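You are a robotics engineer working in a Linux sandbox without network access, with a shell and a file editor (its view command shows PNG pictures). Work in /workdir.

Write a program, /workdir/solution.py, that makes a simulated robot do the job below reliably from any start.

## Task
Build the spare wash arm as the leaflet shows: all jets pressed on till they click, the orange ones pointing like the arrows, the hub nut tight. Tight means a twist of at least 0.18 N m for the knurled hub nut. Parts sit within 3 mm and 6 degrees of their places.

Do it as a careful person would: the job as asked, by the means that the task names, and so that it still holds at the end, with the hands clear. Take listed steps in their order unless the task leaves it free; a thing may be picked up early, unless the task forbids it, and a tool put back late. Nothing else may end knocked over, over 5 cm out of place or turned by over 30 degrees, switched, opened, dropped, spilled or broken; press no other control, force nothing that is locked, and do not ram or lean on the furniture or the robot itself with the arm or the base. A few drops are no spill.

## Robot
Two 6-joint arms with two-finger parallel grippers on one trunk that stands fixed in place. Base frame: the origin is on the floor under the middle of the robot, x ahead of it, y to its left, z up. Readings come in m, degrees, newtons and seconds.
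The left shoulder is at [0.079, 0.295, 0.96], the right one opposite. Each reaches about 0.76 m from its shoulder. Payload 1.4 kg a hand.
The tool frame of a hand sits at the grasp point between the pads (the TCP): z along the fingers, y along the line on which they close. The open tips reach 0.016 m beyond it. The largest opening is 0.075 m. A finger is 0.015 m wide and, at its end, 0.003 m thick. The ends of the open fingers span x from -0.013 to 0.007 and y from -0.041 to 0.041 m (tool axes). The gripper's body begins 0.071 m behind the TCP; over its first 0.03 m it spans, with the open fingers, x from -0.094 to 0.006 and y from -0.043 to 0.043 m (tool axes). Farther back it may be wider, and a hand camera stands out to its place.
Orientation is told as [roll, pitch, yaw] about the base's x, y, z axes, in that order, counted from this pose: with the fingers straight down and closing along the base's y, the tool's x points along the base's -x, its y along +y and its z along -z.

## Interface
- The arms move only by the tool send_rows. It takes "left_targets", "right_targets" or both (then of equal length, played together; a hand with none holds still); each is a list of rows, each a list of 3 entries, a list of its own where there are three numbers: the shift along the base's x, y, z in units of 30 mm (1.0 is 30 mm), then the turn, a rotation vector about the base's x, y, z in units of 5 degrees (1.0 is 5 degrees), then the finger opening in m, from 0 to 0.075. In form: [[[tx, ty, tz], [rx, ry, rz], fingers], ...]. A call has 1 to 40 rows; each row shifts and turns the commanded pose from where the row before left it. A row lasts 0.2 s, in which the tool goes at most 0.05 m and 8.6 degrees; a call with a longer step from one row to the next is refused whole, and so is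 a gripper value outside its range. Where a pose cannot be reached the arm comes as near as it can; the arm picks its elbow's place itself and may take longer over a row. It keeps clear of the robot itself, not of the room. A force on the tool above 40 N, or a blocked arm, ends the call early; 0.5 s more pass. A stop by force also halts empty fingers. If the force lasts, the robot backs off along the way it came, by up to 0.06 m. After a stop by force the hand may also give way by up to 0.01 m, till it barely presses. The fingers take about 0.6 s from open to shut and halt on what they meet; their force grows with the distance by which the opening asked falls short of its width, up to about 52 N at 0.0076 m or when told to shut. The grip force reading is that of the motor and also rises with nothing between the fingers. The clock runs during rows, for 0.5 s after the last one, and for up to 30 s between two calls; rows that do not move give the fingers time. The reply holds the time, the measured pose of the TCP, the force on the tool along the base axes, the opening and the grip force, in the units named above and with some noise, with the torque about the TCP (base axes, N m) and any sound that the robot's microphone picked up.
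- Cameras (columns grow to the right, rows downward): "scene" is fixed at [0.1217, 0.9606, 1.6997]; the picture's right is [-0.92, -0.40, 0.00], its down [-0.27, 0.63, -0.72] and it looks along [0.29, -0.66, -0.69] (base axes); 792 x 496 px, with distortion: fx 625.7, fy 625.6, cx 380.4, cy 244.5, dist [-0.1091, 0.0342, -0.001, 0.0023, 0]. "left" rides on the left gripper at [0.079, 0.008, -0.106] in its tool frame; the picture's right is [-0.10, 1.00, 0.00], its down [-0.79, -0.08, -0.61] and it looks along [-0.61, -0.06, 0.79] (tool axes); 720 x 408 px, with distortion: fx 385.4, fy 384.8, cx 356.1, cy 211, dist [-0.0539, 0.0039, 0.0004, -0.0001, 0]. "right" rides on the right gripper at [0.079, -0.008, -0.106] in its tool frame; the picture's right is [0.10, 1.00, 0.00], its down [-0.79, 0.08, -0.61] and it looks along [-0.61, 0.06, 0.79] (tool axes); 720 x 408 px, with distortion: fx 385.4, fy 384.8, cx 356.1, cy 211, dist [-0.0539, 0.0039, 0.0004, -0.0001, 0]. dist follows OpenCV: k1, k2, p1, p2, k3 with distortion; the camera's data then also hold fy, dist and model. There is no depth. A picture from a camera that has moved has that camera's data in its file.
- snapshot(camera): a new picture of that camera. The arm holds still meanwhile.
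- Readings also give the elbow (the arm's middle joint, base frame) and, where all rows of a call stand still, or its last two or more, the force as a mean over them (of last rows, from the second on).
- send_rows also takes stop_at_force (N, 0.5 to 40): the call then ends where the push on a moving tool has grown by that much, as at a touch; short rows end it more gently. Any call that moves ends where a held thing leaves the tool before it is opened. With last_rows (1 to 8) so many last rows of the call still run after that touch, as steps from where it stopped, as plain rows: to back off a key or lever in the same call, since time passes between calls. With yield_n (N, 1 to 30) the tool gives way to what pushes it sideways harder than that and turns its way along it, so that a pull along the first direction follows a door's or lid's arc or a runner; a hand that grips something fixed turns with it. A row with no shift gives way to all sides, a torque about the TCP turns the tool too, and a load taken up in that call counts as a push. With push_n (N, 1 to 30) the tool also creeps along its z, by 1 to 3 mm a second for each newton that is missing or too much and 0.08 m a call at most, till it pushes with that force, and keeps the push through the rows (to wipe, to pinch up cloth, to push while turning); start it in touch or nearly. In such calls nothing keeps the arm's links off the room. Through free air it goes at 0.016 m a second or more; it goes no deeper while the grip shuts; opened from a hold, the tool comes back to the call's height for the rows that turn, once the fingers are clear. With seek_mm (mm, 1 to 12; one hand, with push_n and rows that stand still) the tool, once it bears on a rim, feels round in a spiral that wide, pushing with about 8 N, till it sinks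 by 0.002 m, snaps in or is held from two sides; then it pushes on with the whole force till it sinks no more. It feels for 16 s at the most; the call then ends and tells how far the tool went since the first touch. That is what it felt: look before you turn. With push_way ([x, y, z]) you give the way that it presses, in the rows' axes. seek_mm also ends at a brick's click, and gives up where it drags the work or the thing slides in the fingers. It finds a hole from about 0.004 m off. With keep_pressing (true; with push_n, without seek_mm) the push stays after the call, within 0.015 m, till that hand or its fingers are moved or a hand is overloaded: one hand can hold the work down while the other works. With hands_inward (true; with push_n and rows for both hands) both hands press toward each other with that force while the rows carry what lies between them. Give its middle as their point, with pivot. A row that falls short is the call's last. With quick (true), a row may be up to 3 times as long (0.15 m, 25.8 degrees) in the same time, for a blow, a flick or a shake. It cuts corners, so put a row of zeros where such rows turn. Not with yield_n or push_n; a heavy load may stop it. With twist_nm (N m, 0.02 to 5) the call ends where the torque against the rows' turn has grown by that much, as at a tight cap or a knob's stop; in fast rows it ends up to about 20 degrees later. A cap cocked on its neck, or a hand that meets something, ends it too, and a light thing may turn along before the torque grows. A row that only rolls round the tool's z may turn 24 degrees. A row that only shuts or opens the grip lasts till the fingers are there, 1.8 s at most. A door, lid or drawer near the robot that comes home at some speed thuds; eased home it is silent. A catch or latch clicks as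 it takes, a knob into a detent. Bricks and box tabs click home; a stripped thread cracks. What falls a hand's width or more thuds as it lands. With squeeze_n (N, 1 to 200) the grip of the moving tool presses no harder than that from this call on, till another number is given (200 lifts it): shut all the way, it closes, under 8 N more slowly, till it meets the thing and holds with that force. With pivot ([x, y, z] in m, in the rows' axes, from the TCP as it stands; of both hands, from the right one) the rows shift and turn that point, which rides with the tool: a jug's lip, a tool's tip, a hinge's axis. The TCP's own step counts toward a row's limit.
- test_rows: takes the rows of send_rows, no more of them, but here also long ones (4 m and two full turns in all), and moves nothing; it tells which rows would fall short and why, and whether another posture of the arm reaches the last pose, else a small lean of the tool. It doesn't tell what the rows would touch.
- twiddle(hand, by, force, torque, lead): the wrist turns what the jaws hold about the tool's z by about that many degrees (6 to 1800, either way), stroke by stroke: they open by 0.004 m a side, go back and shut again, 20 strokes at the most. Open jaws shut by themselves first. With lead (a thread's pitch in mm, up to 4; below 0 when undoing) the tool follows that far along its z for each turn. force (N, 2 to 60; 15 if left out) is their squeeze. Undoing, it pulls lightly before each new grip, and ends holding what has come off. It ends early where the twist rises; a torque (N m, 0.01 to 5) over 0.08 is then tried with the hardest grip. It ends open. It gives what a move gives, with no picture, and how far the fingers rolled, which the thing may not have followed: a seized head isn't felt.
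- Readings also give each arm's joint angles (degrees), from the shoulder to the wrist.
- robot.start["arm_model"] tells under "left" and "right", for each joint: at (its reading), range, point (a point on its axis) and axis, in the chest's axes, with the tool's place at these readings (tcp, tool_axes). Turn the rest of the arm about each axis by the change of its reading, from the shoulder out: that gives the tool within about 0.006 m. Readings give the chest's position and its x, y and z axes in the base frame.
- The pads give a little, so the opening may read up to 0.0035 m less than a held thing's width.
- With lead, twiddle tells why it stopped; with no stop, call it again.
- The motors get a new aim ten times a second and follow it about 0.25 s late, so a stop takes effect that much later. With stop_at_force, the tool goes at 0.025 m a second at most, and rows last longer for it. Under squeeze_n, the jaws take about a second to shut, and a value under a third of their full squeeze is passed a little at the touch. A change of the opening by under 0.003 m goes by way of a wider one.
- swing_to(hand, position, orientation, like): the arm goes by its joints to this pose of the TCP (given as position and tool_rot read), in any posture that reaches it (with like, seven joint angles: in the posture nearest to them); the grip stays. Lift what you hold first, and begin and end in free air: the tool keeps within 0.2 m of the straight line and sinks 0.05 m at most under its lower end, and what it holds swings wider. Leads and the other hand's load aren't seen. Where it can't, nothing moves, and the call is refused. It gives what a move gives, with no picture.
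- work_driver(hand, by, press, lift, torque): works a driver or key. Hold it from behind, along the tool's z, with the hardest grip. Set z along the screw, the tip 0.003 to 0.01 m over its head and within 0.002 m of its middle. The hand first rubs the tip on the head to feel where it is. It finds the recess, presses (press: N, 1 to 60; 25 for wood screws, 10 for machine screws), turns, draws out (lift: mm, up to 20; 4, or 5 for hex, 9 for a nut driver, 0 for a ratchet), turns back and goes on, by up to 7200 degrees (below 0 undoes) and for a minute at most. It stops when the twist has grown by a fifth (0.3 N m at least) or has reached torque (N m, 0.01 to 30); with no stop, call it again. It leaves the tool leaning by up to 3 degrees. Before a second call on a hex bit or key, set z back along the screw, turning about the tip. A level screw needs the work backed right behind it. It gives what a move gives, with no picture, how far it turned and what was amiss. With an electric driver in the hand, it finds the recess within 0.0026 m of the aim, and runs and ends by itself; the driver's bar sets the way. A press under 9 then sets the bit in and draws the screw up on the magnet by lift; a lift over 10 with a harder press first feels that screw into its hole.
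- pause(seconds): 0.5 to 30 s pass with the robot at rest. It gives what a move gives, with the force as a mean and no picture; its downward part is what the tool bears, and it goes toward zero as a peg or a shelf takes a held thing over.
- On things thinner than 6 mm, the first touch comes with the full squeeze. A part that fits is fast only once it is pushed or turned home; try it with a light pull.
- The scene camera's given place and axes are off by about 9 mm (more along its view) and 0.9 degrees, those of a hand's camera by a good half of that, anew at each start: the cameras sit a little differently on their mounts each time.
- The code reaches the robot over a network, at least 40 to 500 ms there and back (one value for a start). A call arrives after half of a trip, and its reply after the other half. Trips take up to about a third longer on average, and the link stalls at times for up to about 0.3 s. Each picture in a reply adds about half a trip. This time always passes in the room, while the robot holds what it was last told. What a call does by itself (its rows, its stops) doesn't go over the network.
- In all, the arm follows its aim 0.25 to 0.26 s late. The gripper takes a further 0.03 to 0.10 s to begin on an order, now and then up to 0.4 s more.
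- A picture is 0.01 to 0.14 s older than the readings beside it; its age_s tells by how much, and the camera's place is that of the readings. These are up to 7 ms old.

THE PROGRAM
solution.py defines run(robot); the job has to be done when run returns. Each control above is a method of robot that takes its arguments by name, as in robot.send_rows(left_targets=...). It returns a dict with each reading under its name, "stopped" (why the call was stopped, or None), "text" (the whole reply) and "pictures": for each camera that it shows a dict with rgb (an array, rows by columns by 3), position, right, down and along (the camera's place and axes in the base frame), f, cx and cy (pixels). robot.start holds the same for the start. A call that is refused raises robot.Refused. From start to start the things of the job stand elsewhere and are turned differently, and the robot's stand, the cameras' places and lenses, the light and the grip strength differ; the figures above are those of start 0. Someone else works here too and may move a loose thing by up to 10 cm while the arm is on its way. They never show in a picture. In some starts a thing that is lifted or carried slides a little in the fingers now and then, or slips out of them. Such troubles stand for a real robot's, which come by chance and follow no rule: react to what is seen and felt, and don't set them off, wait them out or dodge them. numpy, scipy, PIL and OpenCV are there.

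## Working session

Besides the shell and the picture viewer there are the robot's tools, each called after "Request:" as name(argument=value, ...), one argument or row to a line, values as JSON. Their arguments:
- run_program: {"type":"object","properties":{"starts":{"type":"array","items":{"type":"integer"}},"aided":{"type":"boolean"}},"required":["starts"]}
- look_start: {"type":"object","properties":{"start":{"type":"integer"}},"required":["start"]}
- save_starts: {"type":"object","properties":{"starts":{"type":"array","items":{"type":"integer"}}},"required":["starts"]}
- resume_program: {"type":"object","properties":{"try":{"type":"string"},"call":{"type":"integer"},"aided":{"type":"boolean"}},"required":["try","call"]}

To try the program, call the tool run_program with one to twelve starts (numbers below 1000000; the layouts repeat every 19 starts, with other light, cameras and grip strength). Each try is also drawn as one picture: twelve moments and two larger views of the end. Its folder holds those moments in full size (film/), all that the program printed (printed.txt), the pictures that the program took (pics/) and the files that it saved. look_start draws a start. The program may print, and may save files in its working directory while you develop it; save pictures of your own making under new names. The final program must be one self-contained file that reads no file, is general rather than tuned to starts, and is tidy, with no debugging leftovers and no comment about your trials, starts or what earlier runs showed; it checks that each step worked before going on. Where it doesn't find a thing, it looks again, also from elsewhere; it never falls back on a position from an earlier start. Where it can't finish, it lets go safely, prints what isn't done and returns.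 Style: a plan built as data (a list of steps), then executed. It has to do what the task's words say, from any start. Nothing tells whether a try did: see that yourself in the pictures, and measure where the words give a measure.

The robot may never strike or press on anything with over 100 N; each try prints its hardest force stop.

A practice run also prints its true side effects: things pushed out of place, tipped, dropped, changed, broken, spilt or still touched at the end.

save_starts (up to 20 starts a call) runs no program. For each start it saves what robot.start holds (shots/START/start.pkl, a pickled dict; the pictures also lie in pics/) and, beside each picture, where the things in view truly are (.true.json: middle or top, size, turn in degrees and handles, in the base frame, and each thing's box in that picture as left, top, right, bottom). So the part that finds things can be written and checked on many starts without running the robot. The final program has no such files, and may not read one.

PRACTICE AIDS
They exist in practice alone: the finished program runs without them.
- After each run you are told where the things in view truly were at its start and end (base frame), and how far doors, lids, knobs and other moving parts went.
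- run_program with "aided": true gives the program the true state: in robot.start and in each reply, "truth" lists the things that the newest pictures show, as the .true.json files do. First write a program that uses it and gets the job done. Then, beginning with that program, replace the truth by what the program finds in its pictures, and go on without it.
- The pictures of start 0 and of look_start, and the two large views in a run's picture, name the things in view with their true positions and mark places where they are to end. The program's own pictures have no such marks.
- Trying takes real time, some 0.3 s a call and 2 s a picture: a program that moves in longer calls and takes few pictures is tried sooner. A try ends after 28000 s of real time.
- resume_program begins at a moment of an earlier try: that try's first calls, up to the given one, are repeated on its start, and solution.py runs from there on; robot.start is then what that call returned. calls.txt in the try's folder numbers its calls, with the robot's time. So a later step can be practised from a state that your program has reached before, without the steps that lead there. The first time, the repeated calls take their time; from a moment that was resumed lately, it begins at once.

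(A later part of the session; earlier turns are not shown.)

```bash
    spots, spot_cost = free_spots(room, kind, reserved)
    tables = [spot_table(hand, kind, spots) for hand in bench.hands]
    detour = 25 + 30 * np.linalg.norm(spots - seat[:3, 3], axis=1)[:, None]
    when_upright = np.minimum(onward_costs(tables, [seat_table(hand, Room(room.board, []), kind, seat)[0] for hand in bench.hands]), detour)
    rightable = ((np.cos(YAWS) < -0.999)[:, None] & (TILTS > 0.5)) | ((np.cos(YAWS) > 0.999)[:, None] & (TILTS < -0.5))
    when_lying = 45 + np.minimum(onward_costs(tables, [NEVER * ~rightable] * 2), detour)
    yaws, options = np.arange(len(YAWS)), []
    for hand, table in zip(bench.hands, tables):
        grasps = grasp_table(hand, room, kind, part.place)
        pinch = 4.0 * (np.abs(grasps.tools[..., :3, 1] @ part.place[:3, 0]) > 0.25) * (kind is DRIVE_JET)
        leans = np.arccos(np.clip((part.place[:3, 2] @ grasps.tools[..., :3, :3]) @ AXES[0, :, 2].T, -1, 1))
        for ending, onward in ((6 * leans + NEVER * (leans > 0.62), when_upright), (NEVER * (np.abs(leans - np.pi / 2) > 0.5), when_lying)):
            holding = (grasps.cost + pinch)[..., None] + ending
            for yaw in np.flatnonzero(holding.min(axis=(1, 2)) < NEVER):
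                cost = table + holding[yaw].min(axis=0) + (onward[:, yaws - yaw] + spot_cost[:, None])[..., None]
                cost += (3 * np.linalg.norm(spots - part.place[:3, 3], axis=1) + 0.5 * hand.parked)[:, None, None]
                flat = cost.reshape(len(spots), -1)
                for spot in np.argsort(flat.min(axis=1))[:12]:
                    end = best_of(cost[spot])
                    start = yaw, holding[yaw, :, end[1]].argmin()
                    options.append(Move(cost[spot][end], hand, grasps.tools[start], grasps.openings[start], AXES[end], spots[spot]))
    for move in sorted(options, key=lambda move: move.cost):
        if move.cost < NEVER and is_clear(move.hand, room, rest_pose(kind, inv(move.tool) @ part.place, move.end_axes, move.spot), move.opening):
            return move
    raise Trouble(f"the {kind.name} cannot be reached")


def nearest_rest(bench, hand):
    """The tool's axes and the spot for setting a held part down close by."""
    kind, held, _ = hand.load
    room = room_on(bench)
    spots, spot_cost = free_spots(room, kind)
    leans = np.arccos(np.clip(AXES[0, :, 2] @ held[:3, 2], -1, 1))
    cost = spot_table(hand, kind, spots) + 10 * leans + np.abs(wrap(YAWS - tool_yaw(hand.tool)))[:, None]
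    cost += (spot_cost + 10 * np.linalg.norm(spots - hand.tool[:3, 3], axis=1))[:, None, None]
    options = [(AXES[best_of(cost[spot])], spots[spot]) for spot in np.argsort(cost.min(axis=(1, 2)))]
    return next((option for option in options if is_clear(hand, room, rest_pose(kind, held, *option), hand.width + 0.014)), options[0])


def span(hand, tilt, height):
    """How far from its shoulder a hand works at a height, with the fingers leaned by tilt."""
    distances = np.arange(0.4, 0.75, 0.002)
    tools = poses(tool_axes(0, tilt), hand.linkage.foot * (1, 1, 0) + np.outer(distances, (1, 0, 0)) + UP * height)
    return distances[shortfall(hand, tools) == 0].max(initial=0.4)


def within_reach(bench, washes, points, tilt, margin):
    """For each place of the wash arm, whether all these points of it are in some hand's reach."""
    places = np.asarray(points) @ np.swapaxes(washes[:, :3, :3], 1, 2) + washes[:, None, :3, 3]
    near = [np.linalg.norm((places - hand.linkage.foot)[..., :2], axis=-1) < span(hand, tilt, places[0, 0, 2]) - margin for hand in bench.hands]
    return np.any(near, axis=0).all(axis=1)


def blockers(bench, station):
    """The loose parts in the wash arm's way to a station."""
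    way, found = between(bench.wash, station, np.linspace(0, 1, 8)), []
    for part in bench.parts():
        posts = np.array(part_posts(part.kind, part.place))
        along, across = np.abs([apply(inv(wash), posts[:, :3])[:, :2] for wash in way]).T
        space = (np.maximum(across - blade_width(np.minimum(along, 0.2)), along - 0.2) - posts[:, 2:3]).min(axis=0)
        if space.min() < min(0.014, space[0] - 0.002):
            found.append(part)
    return found


def best_station(bench, points, tilt):
    """A place for the wash arm, along the board, with these points in reach and little in the way."""
    yaw = yaw_of(bench.wash) - wrap(2 * (yaw_of(bench.wash) - yaw_of(bench.board))) / 2
    local = np.stack(np.meshgrid(np.arange(-0.13, 0.131, 0.01), np.arange(-0.14, 0.1, 0.005), 0), axis=-1).reshape(-1, 3)
    stations = poses(rot((0, 0, yaw)), apply(bench.board, local))
    stations = stations[within_reach(bench, stations, points, tilt, 0.015)]
    if not len(stations):
        raise Trouble("no place on the board is near enough")
    cost = 10 * np.linalg.norm(stations[:, :3, 3] - bench.wash[:3, 3], axis=1)
    cost += 15 * np.maximum(np.abs(apply(inv(bench.board), stations[:, :3, 3])[:, 0]) - 0.075, 0)
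    return stations[np.argmin(cost + [len(blockers(bench, station)) for station in stations])]
E
cat > p9_skills.py <<'E'


# ---------------------------------------------------------------- going places and looking round

# Points to look at, in the board's axes for the right hand: a first round, and one for what that has missed.
FIRST_ROUND = [(0.14, -0.13), (0.1, 0.01), (0.3, 0.01), (0.34, -0.13)]
SECOND_ROUND = [(0.0, -0.1), (0.0, 0.07), (0.2, 0.1), (0.43, 0.03), (0.43, -0.12), (0.22, -0.08)]
OVERVIEWS = [((0.38, 0.14, 1.0), -0.25, 0.1), ((0.48, 0.08, 1.0), -0.3, 0.35), ((0.34, 0.2, 1.02), 0.0, 0.0)]


def go(bench, hand, goal):
    if "board" in bench.found:
        hand.follow(route(hand, room_on(bench), goal))
    else:
        hand.follow(swing(hand, hand.tool, goal))


def park(bench, hand):
    if not hand.parked:
        go(bench, hand, pose((0.27, hand.sign * 0.36, 0.98), tool_axes(0, 0)))
        hand.parked = True


def travel(bench, hand, goal):
    """Takes a hand to a pose, with the other one out of its way."""
    for other in bench.hands:
        if other is not hand:
            park(bench, other)
    go(bench, hand, goal)


def overview_pose(hand, position, yaw, tilt):
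    return pose(np.multiply(position, (1, hand.sign, 1)), tool_axes(hand.sign * yaw, tilt))


def find_work(bench, hand):
    """Looks from above till the board and the wash arm are made out."""
    for view in OVERVIEWS:
        travel(bench, hand, overview_pose(hand, *view))
        picture = bench.look(hand)
        if {"board", "wash"} <= picture.made_out:
            return bench.take_stock(picture)
        if "board" in picture.made_out:
            bench.found.discard("wash")
    raise Trouble("the board and the wash arm were not made out")


def look_at(bench, hand, point, on_deck=False):
    travel(bench, hand, view_pose(hand, point, 0.33, bench.board[2, 3] + 0.12))
    picture = bench.look(hand)
    bench.take_stock(picture, on_deck)
    return picture


def survey(bench, hand):
    """Measures a hand's camera and joints, and notes the parts on its side."""
    fits = []
    for view in OVERVIEWS:
        travel(bench, hand, overview_pose(hand, *view))
        fits.append(hand.find_fingers())
        if fits[-1].support > 0.8:
            break
    hand.mount = inv(max(fits, key=lambda fit: fit.support).place)
    find_work(bench, hand)
    for along, across in FIRST_ROUND:
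        look_at(bench, hand, apply(bench.board, (-hand.sign * along, across, 0)))


def look_for(bench, kind):
    """Looks round, nearest first, till all parts of a kind are noted."""
    for on_deck, views in enumerate((FIRST_ROUND, SECOND_ROUND + FIRST_ROUND)):
        for hand in sorted(bench.hands, key=lambda hand: hand.parked):
            points = [apply(bench.board, (-hand.sign * along, across, 0)) for along, across in views]
            for point in sorted(points, key=lambda point, start=hand.tool[:3, 3]: np.linalg.norm(point - start)):
                if len(bench.parts(kind)) >= bench.wanted(kind):
                    return
                look_at(bench, hand, point, on_deck)
    if not bench.parts(kind):
        raise Trouble(f"no {kind.name} was found")


# ---------------------------------------------------------------- picking up and setting down

def sight_again(bench, hand, part):
    """A closer look at the part that is to be picked up."""
    picture = bench.look(hand)
    seen = make_out(picture, part.kind, middle_of(part.kind, part.place), bench.height_at)
    bench.forget(part)
    if seen:
        bench.note(seen)
        step = gap(part.place, seen.place)
        if np.linalg.norm(step[:3]) < 0.012 and np.linalg.norm(step[3:6 if part.kind is DRIVE_JET else 5]) < 0.3 and seen.stance == part.stance:
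            return seen
    bench.take_stock(picture)
    raise Trouble(f"the {part.kind.name} does not lie as noted")


def settle(hand, goal, tolerance, free=True):
    """Brings the fingertips to their goal; tells how far off they are at last."""
    for tries in range(5):
        error = np.linalg.norm((apply(hand.tool, UP * TIP) - apply(goal, UP * TIP)) @ goal[:3, :3] * (1, 0.6, 1))
        if error < tolerance or tries == 4:
            return error
        hand.trim(goal, UP * TIP, (1, 1, 1, 0.02, 0.02, 0.02), free)


def back_off(hand, height):
    hand.line(raised(hand, hand.tool, hand.tool[2, 3] + height))


def pick(bench, move, part):
    hand, kind, goal = move.hand, part.kind, move.tool
    hand.opening = move.opening
    for stage in (backed_off, partial(shifted, shift=UP * 0.025)):
        travel(bench, hand, stage(goal)) if stage is backed_off else hand.line(stage(goal))
        seen = sight_again(bench, hand, part)
        turn = wrap(heading_of(seen.place) - heading_of(part.place)) if kind is DRIVE_JET or part.stance == "lying" else 0
        goal = flat_pose(*middle_of(kind, seen.place), turn) @ shifted(goal, -middle_of(kind, part.place))
        part = seen
    hand.line(goal, 0.008)
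    if settle(hand, goal, 0.0015) > 0.004:
        raise Trouble(f"the fingers did not get down to the {kind.name}")
    held = inv(hand.tool) @ part.place
    hand.grip(0.0)
    if not 2 * kind.radius - 0.005 < hand.width < move.opening - 0.009:
        hand.grip(move.opening)
        raise Trouble(f"the fingers missed the {kind.name}")
    held = shifted(held, -middle_of(kind, held) * (0, 1, 0))
    hand.load = Load(kind, held, held)
    bench.forget(part)
    back_off(hand, 0.03)


def let_go(hand):
    hand.relax()
    hand.load = None
    hand.grip(min(hand.width + 0.014, WIDEST))


def set_down(bench, hand, axes, spot):
    kind, spot = hand.load.kind, apply(inv(bench.board), spot)

    def goal():
        tool = rest_pose(kind, hand.load.place, axes, apply(bench.board, spot))
        return shifted(tool, UP * max(-room_on(bench).clearance(tool[None], hand_points(hand.width))[0][0], 0))

    travel(bench, hand, shifted(goal(), UP * 0.025))
    bench.look(hand)
    hand.line(goal(), 0.008)
    if hand.tool[2, 3] > goal()[2, 3] + 0.001:
        hand.lean_on(0.004)
    middle = middle_of(kind, hand.tool @ hand.load.place)
    let_go(hand)
    start = hand.tool
    hand.follow(between(start, shifted(start, UP * 0.025), (0.3, 0.6, 1)) + between(shifted(start, UP * 0.025), backed_off(start), (0.3, 0.6, 1)))
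    picture = bench.look(hand)
    seen = make_out(picture, kind, middle, bench.height_at)
    bench.note(seen) if seen else bench.take_stock(picture)


def relay(bench, part, seat, reserved=()):
    move = relay_move(bench, part, seat, reserved)
    pick(bench, move, part)
    set_down(bench, move.hand, move.end_axes, move.spot)


def recover(bench):
    """After a trouble: frees the hands, with no part left in them."""
    for hand in bench.hands:
        if not hand.parked and "board" in bench.found:
            hand.relax()
            if not hand.load and hand.opening == 0:
                hand.grip(min(hand.width + 0.014, WIDEST))
            room = room_on(bench)
            if np.minimum(*room.clearance(hand.tool[None], hand_points(hand.width, hand.load)))[0] < 0.02:
                back_off(hand, 0.055)
    for hand in sorted(bench.hands, key=lambda hand: hand.parked):
        if "board" in bench.found and "wash" not in bench.found:
            find_work(bench, hand)
        if hand.load:
            set_down(bench, hand, *nearest_rest(bench, hand))


# ---------------------------------------------------------------- fitting the parts

# Where to aim beside the seat, in the tool's axes, each time that a part has met the rim.
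FEELERS = np.array([(0, 0, 0), (0, 0, 0), (1.5, 0, 0), (-1.5, 0, 0), (0, 1.5, 0), (0, -1.5, 0)]) / 1000
CENTRING = (1, 1, 0.3, 0.02, 0.02, 0.005)
ENTERED = 0.005


class Fitting:
    """A held part on its way down a peg or the hub."""

    def __init__(self, bench, hand, seat, yaw):
        self.bench, self.hand, self.seat, self.yaw, self.kind = bench, hand, seat, yaw, hand.load.kind
        self.rim = (HUB_TOP if self.kind.bore else PEG_TOP) - seat[2, 3]
        self.aside = np.zeros(3)

    def target(self, height=0.0):
        return shifted(self.bench.wash @ self.seat, self.aside + UP * height)

    def goal(self, height):
        target, back = self.target(height), inv(self.hand.load.place)
        spin = 0 if self.kind is DRIVE_JET else self.yaw - tool_yaw(target @ back)
        return target @ flat_pose(0, 0, 0, spin) @ back

    def offset(self):
        """The step from the seat to the held part."""
        return gap(self.target(), self.hand.tool @ self.hand.load.place)

    def look(self):
        if "load" not in self.bench.watch(self.hand).made_out:
            raise Trouble(f"the {self.kind.name} was not made out in the fingers")

    def step_to(self, height, free=True):
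        weights = CENTRING[:5] + (0.03,) if self.kind is DRIVE_JET else CENTRING
        self.hand.trim(self.goal(height), self.hand.load.place[:3, 3], weights, free)

    def line_up(self):
        self.hand.line(self.goal(self.rim + 0.014), 0.008)
        self.look()
        for height in (0.009, 0.005):
            self.step_to(self.rim + height)
        self.look()
        for _ in range(5):
            offset = self.offset()
            if np.hypot(*offset[:2]) < 0.001 and (self.kind is not DRIVE_JET or abs(offset[5]) < np.radians(1.5)):
                break
            self.step_to(self.rim + 0.004)

    def enter(self):
        """Gets the part over the rim of its peg or the hub."""
        travel(self.bench, self.hand, self.goal(self.rim + 0.03))
        self.look()
        tips = apply(inv(self.hand.load.place) , FINGER_PAD[:2])[:, 2].min()
        if tips < (-0.003 if self.kind.bore else 0.001) or max(shortfall(self.hand, self.goal(h)) for h in (0, self.rim + 0.014)) > 0.05:
            raise Trouble(f"the {self.kind.name} sits badly in the fingers")
        for feeler in FEELERS:
            self.aside = self.hand.tool[:3, :3] @ feeler * (1, 1, 0)
            self.line_up()
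            self.step_to(self.rim - ENTERED, free=False)
            for _ in range(3):
                if self.offset()[2] > self.rim - ENTERED:
                    self.hand.lean_on(0.004)
            self.bench.belief.loosen("wash", 0.001, 0.5)
            if self.offset()[2] < self.rim - ENTERED or self.hand.snaps:
                return
        raise Trouble(f"the {self.kind.name} did not go on")

    def press(self, done, most):
        """Presses in small steps till done, with no more than so many newtons."""
        for _ in range(14):
            if done() or self.hand.push > most:
                break
            self.hand.lean_on(0.005)
        return done()

    def click_home(self):
        if not self.press(lambda: self.hand.snaps and self.hand.push > 8, 25) and not self.hand.snaps:
            raise Trouble(f"the {self.kind.name} did not click")

    def slide_home(self):
        if self.kind is not NUT:
            self.hand.line(self.goal(0), 0.006, free=False)
        low = self.rim - ENTERED if self.kind is NUT else 0.002
        if not self.press(lambda: self.offset()[2] < low and self.hand.push > 4, 14):
            raise Trouble(f"the {self.kind.name} stuck on the hub")


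def seat_for(bench, kind, along, height):
    return flat_pose(along, 0, height, arrow_heading(along, bench.sense) if kind is DRIVE_JET else 0)


def fetch(bench, kind, seat):
    """Gets a part into a hand so that it can go on its seat; gives that move."""
    for _ in range(5):
        look_for(bench, kind)
        part = min(bench.parts(kind), key=lambda part: apply(inv(bench.wash), part.place[:3, 3])[0])
        move = direct_move(bench, part, bench.wash @ seat)
        if move.cost < NEVER:
            pick(bench, move, part)
            return move
        relay(bench, part, bench.wash @ seat)
    raise Trouble(f"the {kind.name} could not be brought within reach")


def fit_part(bench, kind, along, height):
    """Puts a part on its seat and makes sure that it is there."""
    seat = seat_for(bench, kind, along, height)
    move = fetch(bench, kind, seat)
    hand = move.hand
    hand.snaps = 0
    fitting = Fitting(bench, hand, seat, tool_yaw(move.end_axes))
    fitting.enter()
    fitting.slide_home() if kind.bore else fitting.click_home()
    if kind is NUT:
        seat = shifted(seat, UP * fitting.offset()[2])
    let_go(hand)
    bench.mounted.append((kind, seat))
    bench.belief.loosen("wash", 0.0015, 0.7)
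    back_off(hand, 0.055 if kind.bore else 0.04)
    step = bench.inspect(bench.watch(hand), kind, seat)
    if step is None or abs(step[2]) > 0.003:
        bench.mounted.pop()
        raise Trouble(f"the {kind.name} does not sit on its place")


# ---------------------------------------------------------------- drawing the wash arm near, and tightening the nut

HUB = Kind("hub", HUB_RADIUS, 0.016, 0.0, 0.0, "grey")
TIGHT, FIRM = 0.18, 0.42  # N m: what the task asks, and what is applied to be well above it
STROKE = 170


def slide_wash(bench, station):
    """Takes the wash arm by its hub and slides it to a station."""
    handle = pose(UP * max([0.034] + [seat[2, 3] + kind.height for kind, seat in bench.mounted if kind.bore and kind is not NUT]))
    kind, handle = bench.mounted[-1] if bench.wanted(NUT) == 0 else (HUB, handle)
    moves = []
    for hand in bench.hands:
        start, end = (grasp_table(hand, room_on(bench, wash=wash), kind, wash @ handle) for wash in (bench.wash, station))
        best = best_of(start.cost + end.cost)
        moves.append(((start.cost + end.cost)[best], hand, inv(bench.wash) @ start.tools[best], start.openings[best]))
    cost, hand, grasp, hand.opening = min(moves, key=lambda move: move[0])
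    if cost > NEVER:
        raise Trouble("the wash arm's hub cannot be reached")
    travel(bench, hand, backed_off(bench.wash @ grasp))
    bench.watch(hand)
    hand.line(shifted(bench.wash @ grasp, UP * 0.025))
    bench.watch(hand)
    hand.line(bench.wash @ grasp, 0.008)
    settle(hand, bench.wash @ grasp, 0.002)
    grasp = inv(bench.wash) @ hand.tool
    hand.grip(0.0)
    if abs(hand.width - 2 * kind.radius) > 0.005:
        raise Trouble("the fingers missed the hub")
    try:
        hand.line(station @ grasp, 0.006, free=False)
    finally:
        now = hand.tool @ inv(grasp)
        bench.belief.put("wash", now[0, 3], now[1, 3], yaw_of(now))
        bench.belief.loosen("wash", 0.003, 2)
    let_go(hand)
    back_off(hand, 0.045)
    bench.watch(hand)


def draw_near(bench, points, tilt, spare):
    """Slides the wash arm till these points of it are in reach with the fingers leaned by tilt, or spare more."""
    station = None
    for _ in range(14):
        if within_reach(bench, bench.wash[None], points, tilt + spare, 0.006)[0] and abs(np.sin(yaw_of(inv(bench.board) @ bench.wash))) < 0.4:
            return
        for kind in filter(bench.wanted, STOCK):
            look_for(bench, kind)
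        station = best_station(bench, points, tilt) if station is None else station
        in_the_way = blockers(bench, station)
        if in_the_way:
            part = min(in_the_way, key=lambda part: part.place[0, 3])
            along = 0 if part.kind.bore else 0.12 * np.sign(apply(inv(station), part.place[:3, 3])[0])
            lane = [post for wash in between(bench.wash, station, np.linspace(0, 1, 6)) for post in wash_posts(wash, [])]
            relay(bench, part, station @ seat_for(bench, part.kind, along, DECK), lane)
        else:
            slide_wash(bench, station)
            station = None
    raise Trouble("the wash arm could not be brought within reach")


def reach_pegs(bench):
    draw_near(bench, [(along, 0, 0.05) for along in INNER_PEGS + OUTER_PEGS], np.radians(20), np.radians(5))


def reach_hub(bench):
    draw_near(bench, [(0, 0, 0.09)], 0.0, 0.0)


def measure_nut(bench, hand):
    """Looks at the nut between the open fingers and notes its height on the hub."""
    kind, seat = bench.mounted[-1]
    step = bench.inspect(bench.watch(hand), kind, seat)
    if step is None:
        raise Trouble("the nut is not seen on the hub")
    bench.mounted[-1] = kind, shifted(seat, UP * step[2])
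    return seat[2, 3] + step[2]


def wind_up(hand, room_left):
    """Turns on in small steps till the twist is firm; gives the twist reached."""
    twists = [0.0, 0.0]
    for _ in range(min(int(room_left / 1.5), 20)):
        hand.roll(1.5, 2)
        twists.append(hand.twist)
        if min(twists[-2:]) > FIRM or twists[-1] > 1.5 * FIRM:
            break
    return min(twists[-2:])


def tighten(bench, height):
    """Screws the nut down stroke by stroke, pressing on it so that the wash arm stays put."""
    reach_hub(bench)
    hand = min(bench.hands, key=lambda hand: np.linalg.norm((bench.wash[:3, 3] - hand.linkage.foot)[:2]))

    def goal():
        towards = bench.wash[:3, 3] - hand.linkage.foot
        return pose(apply(bench.wash, (0, 0, height + 0.005 + TIP)), tool_axes(np.arctan2(towards[1], towards[0]) + np.radians(STROKE / 2), 0))

    hand.opening = 2 * NUT.radius + 0.014
    travel(bench, hand, shifted(goal(), UP * 0.04))
    for _ in range(14):
        measure_nut(bench, hand)
        hand.line(goal(), 0.008)
        settle(hand, goal(), 0.0012)
        hand.grip(0.0)
        if abs(hand.width - 2 * NUT.radius) > 0.004:
            raise Trouble("the fingers missed the nut")
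        hand.lean_on(0.028)
        first = hand.joints[5]
        twist = 0.0
        if not hand.roll(STROKE, 5, twist_nm=0.15):
            hand.lean_on(0.028)
            twist = wind_up(hand, STROKE + 20 - abs(np.degrees(hand.joints[5] - first)))
        let_go(hand)
        bench.belief.loosen("wash", 0.002, 2)
        if twist > FIRM:
            back_off(hand, 0.04)
            if measure_nut(bench, hand) > height + 0.003:
                raise Trouble("the nut jams before it is down")
            print(f"The hub nut holds {twist:.2f} N m.")
            return
        hand.line(goal())
    raise Trouble("the nut does not get tight")


def check_jets(bench):
    """A last look at every jet."""
    for kind, seat in bench.mounted:
        pass


def clear_hands(bench):
    for hand in bench.hands:
        park(bench, hand)
E
cat > p9a_main.py <<'E'


# ---------------------------------------------------------------- the plan

Step = namedtuple("Step", "name action arguments", defaults=((),))
TRIES = 8


def make_plan(bench):
    """The leaflet's steps in their order, with what has to come before them."""
    plan = [Step(f"look round with the {hand.side} hand", survey, (hand,)) for hand in bench.hands]
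    plan.append(Step("bring the pegs within reach", reach_pegs))
    for kind, pegs in ((ROUND_JET, INNER_PEGS), (DRIVE_JET, OUTER_PEGS)):
        plan += [Step(f"press on {kind.name} {number}", fit_part, (kind, along, DECK)) for number, along in enumerate(pegs, 1)]
    plan.append(Step("bring the hub within reach", reach_hub))
    height = DECK
    for kind in (SLIP_RING, COLLAR, SEAL, NUT):
        plan.append(Step(f"put on the {kind.name}", fit_part, (kind, 0.0, height)))
        height += kind.height
    plan.append(Step("tighten the hub nut", tighten, (height - NUT.height,)))
    plan.append(Step("take the hands away", clear_hands))
    return plan


def attempt(robot, action, *arguments):
    """Tells whether an action went through."""
    try:
        action(*arguments)
    except (Trouble, robot.Refused) as trouble:
        print(f"  {trouble}")
        return False
    return True


def carry_out(robot, bench, step):
    for _ in range(TRIES):
        if attempt(robot, step.action, bench, *step.arguments):
            return True
        any(attempt(robot, recover, bench) for _ in range(3))
    return False


def run(robot):
    bench = Bench(robot)
    plan = make_plan(bench)
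    for number, step in enumerate(plan):
        print(step.name)
        if not carry_out(robot, bench, step):
            attempt(robot, clear_hands, bench)
            print("Not done: " + "; ".join(step.name for step in plan[number:]))
            return
    print("The wash arm is built.")
E
cat > harness.py <<'E'
exec(open('/workdir/dev/load.py').read())
import traceback
_run=run;LOG=open('log.txt','w');G={}
def log(*a): print(*a,file=LOG,flush=True)
class Spy:
    def __init__(s,robot): s.robot=robot;s.start=robot.start;s.Refused=robot.Refused;s.T=[];s.n=0;s.pics=0;s.t=0
    def __getattr__(s,name):
        f=getattr(s.robot,name)
        def g(**k):
            r=f(**k);s.n+=1;s.t=r.get('time_s',s.t)
            if name=='snapshot': s.T=r.get('truth') or [];s.pics+=1
            ex=[l for l in r['text'].split('\n') if l and not l.startswith(('left_','right_','chest','time_s','truth')) and 'joints allow' not in l]
            if ex and name!='snapshot': log('      >',s.n,' | '.join(ex)[:300])
            return r
        return g
MM=np.r_[[1e3]*3,[57.3]*3]
def overlay(tag):
    b,h,p=G['bench'],G.get('hand'),G.get('pic')
    if p is None: return
    c=p.clear.copy();p.clear[:]=1;im=draw(p,b.model('wash'),inv(p.camera)@b.wash,2);draw(p,board_edges,inv(p.camera)@b.board,2,im)
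    for q in b.parts(): draw(p,partial(part_edges,q.kind),inv(p.camera)@q.place,2,im,(255,255,0))
    if G.get('load'): draw(p,partial(part_edges,G['load'].kind),inv(h.mount)@G['load'].place,2,im,(0,255,0))
    p.clear=c;cv2.imwrite(f'o{G["spy"].n:04d}_{tag}.jpg',im)
def wrapf(owner,name,before=None,after=None):
    f=owner[name] if isinstance(owner,dict) else getattr(owner,name)
    def g(*a,**k):
        before and before(*a,**k);r=f(*a,**k);after and after(r,*a,**k);return r
    owner.__setitem__(name,g) if isinstance(owner,dict) else setattr(owner,name,g)
_g=globals()
def pp(part): return f'{part.kind.name} {part.stance} {part.score:.2f} {part.place[:3,3]*1e3} h{np.degrees(heading_of(part.place)):.0f}'
def ax(a): return f'y{np.degrees(tool_yaw(a)):.0f} t{np.degrees(np.arcsin(-a[2,0])):.0f}'
def tr(kind,near=None):
    T=G['spy'].T;W=[t for t in T if 'wash arm' in t['name']];out=[]
    for t in T:
        if W and kind.name.split()[-1] in t['name'] and kind.name.split()[0] in t['name']:
            c=apply(inv(flat_pose(*W[0]['centre'][:2],0.748,np.radians(W[0]['yaw']))),t['centre'])
            if abs(c[1])<0.02 and abs(c[0])<0.2: out.append(f"{(c*1e3).round()} y{t['yaw']-W[0]['yaw']:.0f} T{t['tilt']}")
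    return out
wrapf(Bench,'look',after=lambda r,b,h:G.update(pic=r,hand=h,load=h.load))
wrapf(Bench,'fit',after=lambda r,b,h,p,n:r.support<0.75 and r.count>25 and log('      fit',G['spy'].n,n,round(r.support,2),r.count,round(r.strain,1)))
wrapf(Bench,'inspect',after=lambda r,b,p,k,s:log('    inspect',G['spy'].n,k.name,None if r is None else r*MM,round(s[2,3]*1e3,1),tr(k)))
wrapf(_g,'pick',lambda b,m,p:log('  pick',G['spy'].n,m.hand.side,pp(p),f'cost {m.cost:.1f}',ax(m.tool),'->',ax(m.end_axes),m.spot is not None and m.spot*1e3),lambda r,b,m,p:log('    width',m.hand.width))
wrapf(_g,'settle',after=lambda r,*a,**k:r>0.0016 and log('    settle',round(r*1e3,1)))
wrapf(_g,'slide_wash',lambda b,s:log('  slide',G['spy'].n,b.wash[:3,3]*1e3,'->',s[:3,3]*1e3),lambda r,b,s:log('    now',gap(s,b.wash)*MM))
wrapf(_g,'look_at',lambda b,h,p,*a:log('    look_at',h.side,p*1e3))
wrapf(Fitting,'line_up',after=lambda r,f:log('    lined',G['spy'].n,f.offset()*MM,'inhand',gap(f.hand.load.grasped,f.hand.load.place)*MM))
wrapf(Fitting,'press',after=lambda r,f,*a:log('    pressed',r,(f.hand.tool@f.hand.load.place-f.bench.wash@f.seat)[:3,3]*1e3,ax(f.hand.tool),round(f.offset()[5]*57.3,1),'F',f.hand.push))
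wrapf(_g,'wind_up',after=lambda r,*a:log('    wind',r))
_attempt=attempt
def attempt(robot,action,*a):
    try: action(*a)
    except (Trouble,robot.Refused) as e:
        log('  TROUBLE',G['spy'].n,e);print(G['spy'].n,e);overlay('trouble');return False
    return True
wrapf(_g,'carry_out',lambda r,b,s:(G.update(bench=b),log(f'{s.name} [{G["spy"].n} calls {G["spy"].t:.0f}s cpu {time.process_time():.0f}]')),lambda r,ro,b,s:'look' in s.name and log(*[pp(p) for p in b.parts()],sep='\n'))
def run(robot):
    G['spy']=spy=Spy(robot);bench=Bench(spy);t0=time.time()
    for step in make_plan(bench):
        if not carry_out(spy,bench,step): print('NOT DONE',step.name);break
    print('end',spy.n,'calls',spy.pics,'pics',round(time.time()-t0),'s real',round(time.process_time()),'cpu; votes',round(bench.arrow_votes))
E
echo "exec(open('/workdir/dev/harness.py').read())" > ../solution.py
cat > t22.py <<'E'
exec(open('/workdir/dev/data.py').read())
import itertools
class R:
    def __init__(s,n): s.start=pickle.load(open(f'/workdir/shots/{n}/start.pkl','rb'))
for name,g in itertools.groupby(surveys(),key=lambda a:a[0]):
    if len(sys.argv)>1 and name not in sys.argv[1:]: continue
    b=Bench(R(int(name[5:])%19));b.found={'board','wash'}
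    for _,e,p,parts in g:
        for n in('board','wash'): b.belief.put(n,e[n][0,3],e[n][1,3],yaw_of(e[n]))
        b.belief.mean[56]=e['board'][2,3];b.take_stock(p)
    ax=lambda a:f'y{np.degrees(tool_yaw(a)):.0f}t{np.degrees(np.arcsin(-a[2,0])):.0f}'
    t0=time.time();out=[]
    def need(points,tilt,spare):
        if within_reach(b,b.wash[None],points,tilt+spare,0.006)[0]: return
        st=best_station(b,points,tilt);out.append(f'SLIDE {b.wash[:2,3]*1e3}->{st[:2,3]*1e3}')
        for part in blockers(b,st):
            lane=[post for wash in between(b.wash,st,np.linspace(0,1,6)) for post in wash_posts(wash,[])]
            along = 0 if part.kind.bore else 0.12 * np.sign(apply(inv(st), part.place[:3, 3])[0])
            rel(part,st@seat_for(b,part.kind,along,DECK),lane)
        b.belief.put('wash',st[0,3],st[1,3],yaw_of(st))
    def rel(part,seat,lane=()):
        m=relay_move(b,part,seat,lane);P=rest_pose(part.kind,inv(m.tool)@part.place,m.end_axes,m.spot)@inv(m.tool)@part.place
        out.append(f'(relay {part.kind.name[:5]} {part.stance[:3]} {m.hand.side[0]} {m.cost:.0f} {ax(m.tool)}>{ax(m.end_axes)} lean{np.degrees(lean_of(P)):.0f})');b.forget(part)
        b.note(Sighting(part.kind,'flat',flat_pose(*m.spot,yaw_of(P)),.9) if lean_of(P)<0.7 else Sighting(part.kind,'lying',P,.9))
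    try:
      for s in make_plan(b):
        if s.action is reach_pegs: need([(a,0,0.05) for a in INNER_PEGS+OUTER_PEGS],np.radians(20),np.radians(5))
        if s.action is reach_hub: need([(0,0,0.09)],0,0)
        if s.action is fit_part:
            k=s.arguments[0];seat=seat_for(b,*s.arguments)
            for i in range(4):
                part=min(b.parts(k),key=lambda part: apply(inv(b.wash), part.place[:3, 3])[0]);m=direct_move(b,part,b.wash@seat)
                if m.cost<NEVER: break
                rel(part,b.wash@seat)
            out.append(f'{k.name[:3]}{m.hand.side[0].upper()}{m.cost:.0f}t{np.degrees(np.arcsin(-m.tool[2,0])):.0f}');b.forget(part);b.mounted.append((k,seat))
    except Trouble as e: out.append('TROUBLE '+str(e))
    print(name,round(time.time()-t0),' '.join(out))
E
python3 t22.py start95 start30
```

```text
start30 8 SLIDE [664.65 -36.98]->[542.63  -0.22] (relay round fla l 1 y10t5>y-0t5 lean0) (relay hub n fla r 2 y10t15>y-0t15 lean0) (relay round fla l 4 y-20t30>y-0t30 lean0) rouL1t15 rouL1t20 rouL3t35 rouR1t15 (relay drive fla l 2 y-137t-0>y10t-0 lean0) driL1t10 (relay drive fla r 2 y47t-0>y90t-0 lean0) driR1t10 TROUBLE no place on the board is near enough
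start95 19 SLIDE [573.99  40.  ]->[542.34   0.72] (relay round fla r 1 y30t10>y30t10 lean0) rouL1t15 rouL1t20 rouR1t20 rouR1t15 (relay drive lea r 7 y-10t20>y100t-15 lean1) (relay drive fla l 2 y-53t-0>y60t-0 lean0) driL1t10 driR1t10 SLIDE [542.34   0.72]->[444.01  82.76] (relay hub s fla l 2 y-28t10>y-0t10 lean0) (relay slip  lea l 2 y88t5>y-10t20 lean2) sliL2t5 beaL0t10 hubL2t10 hubL0t5
```

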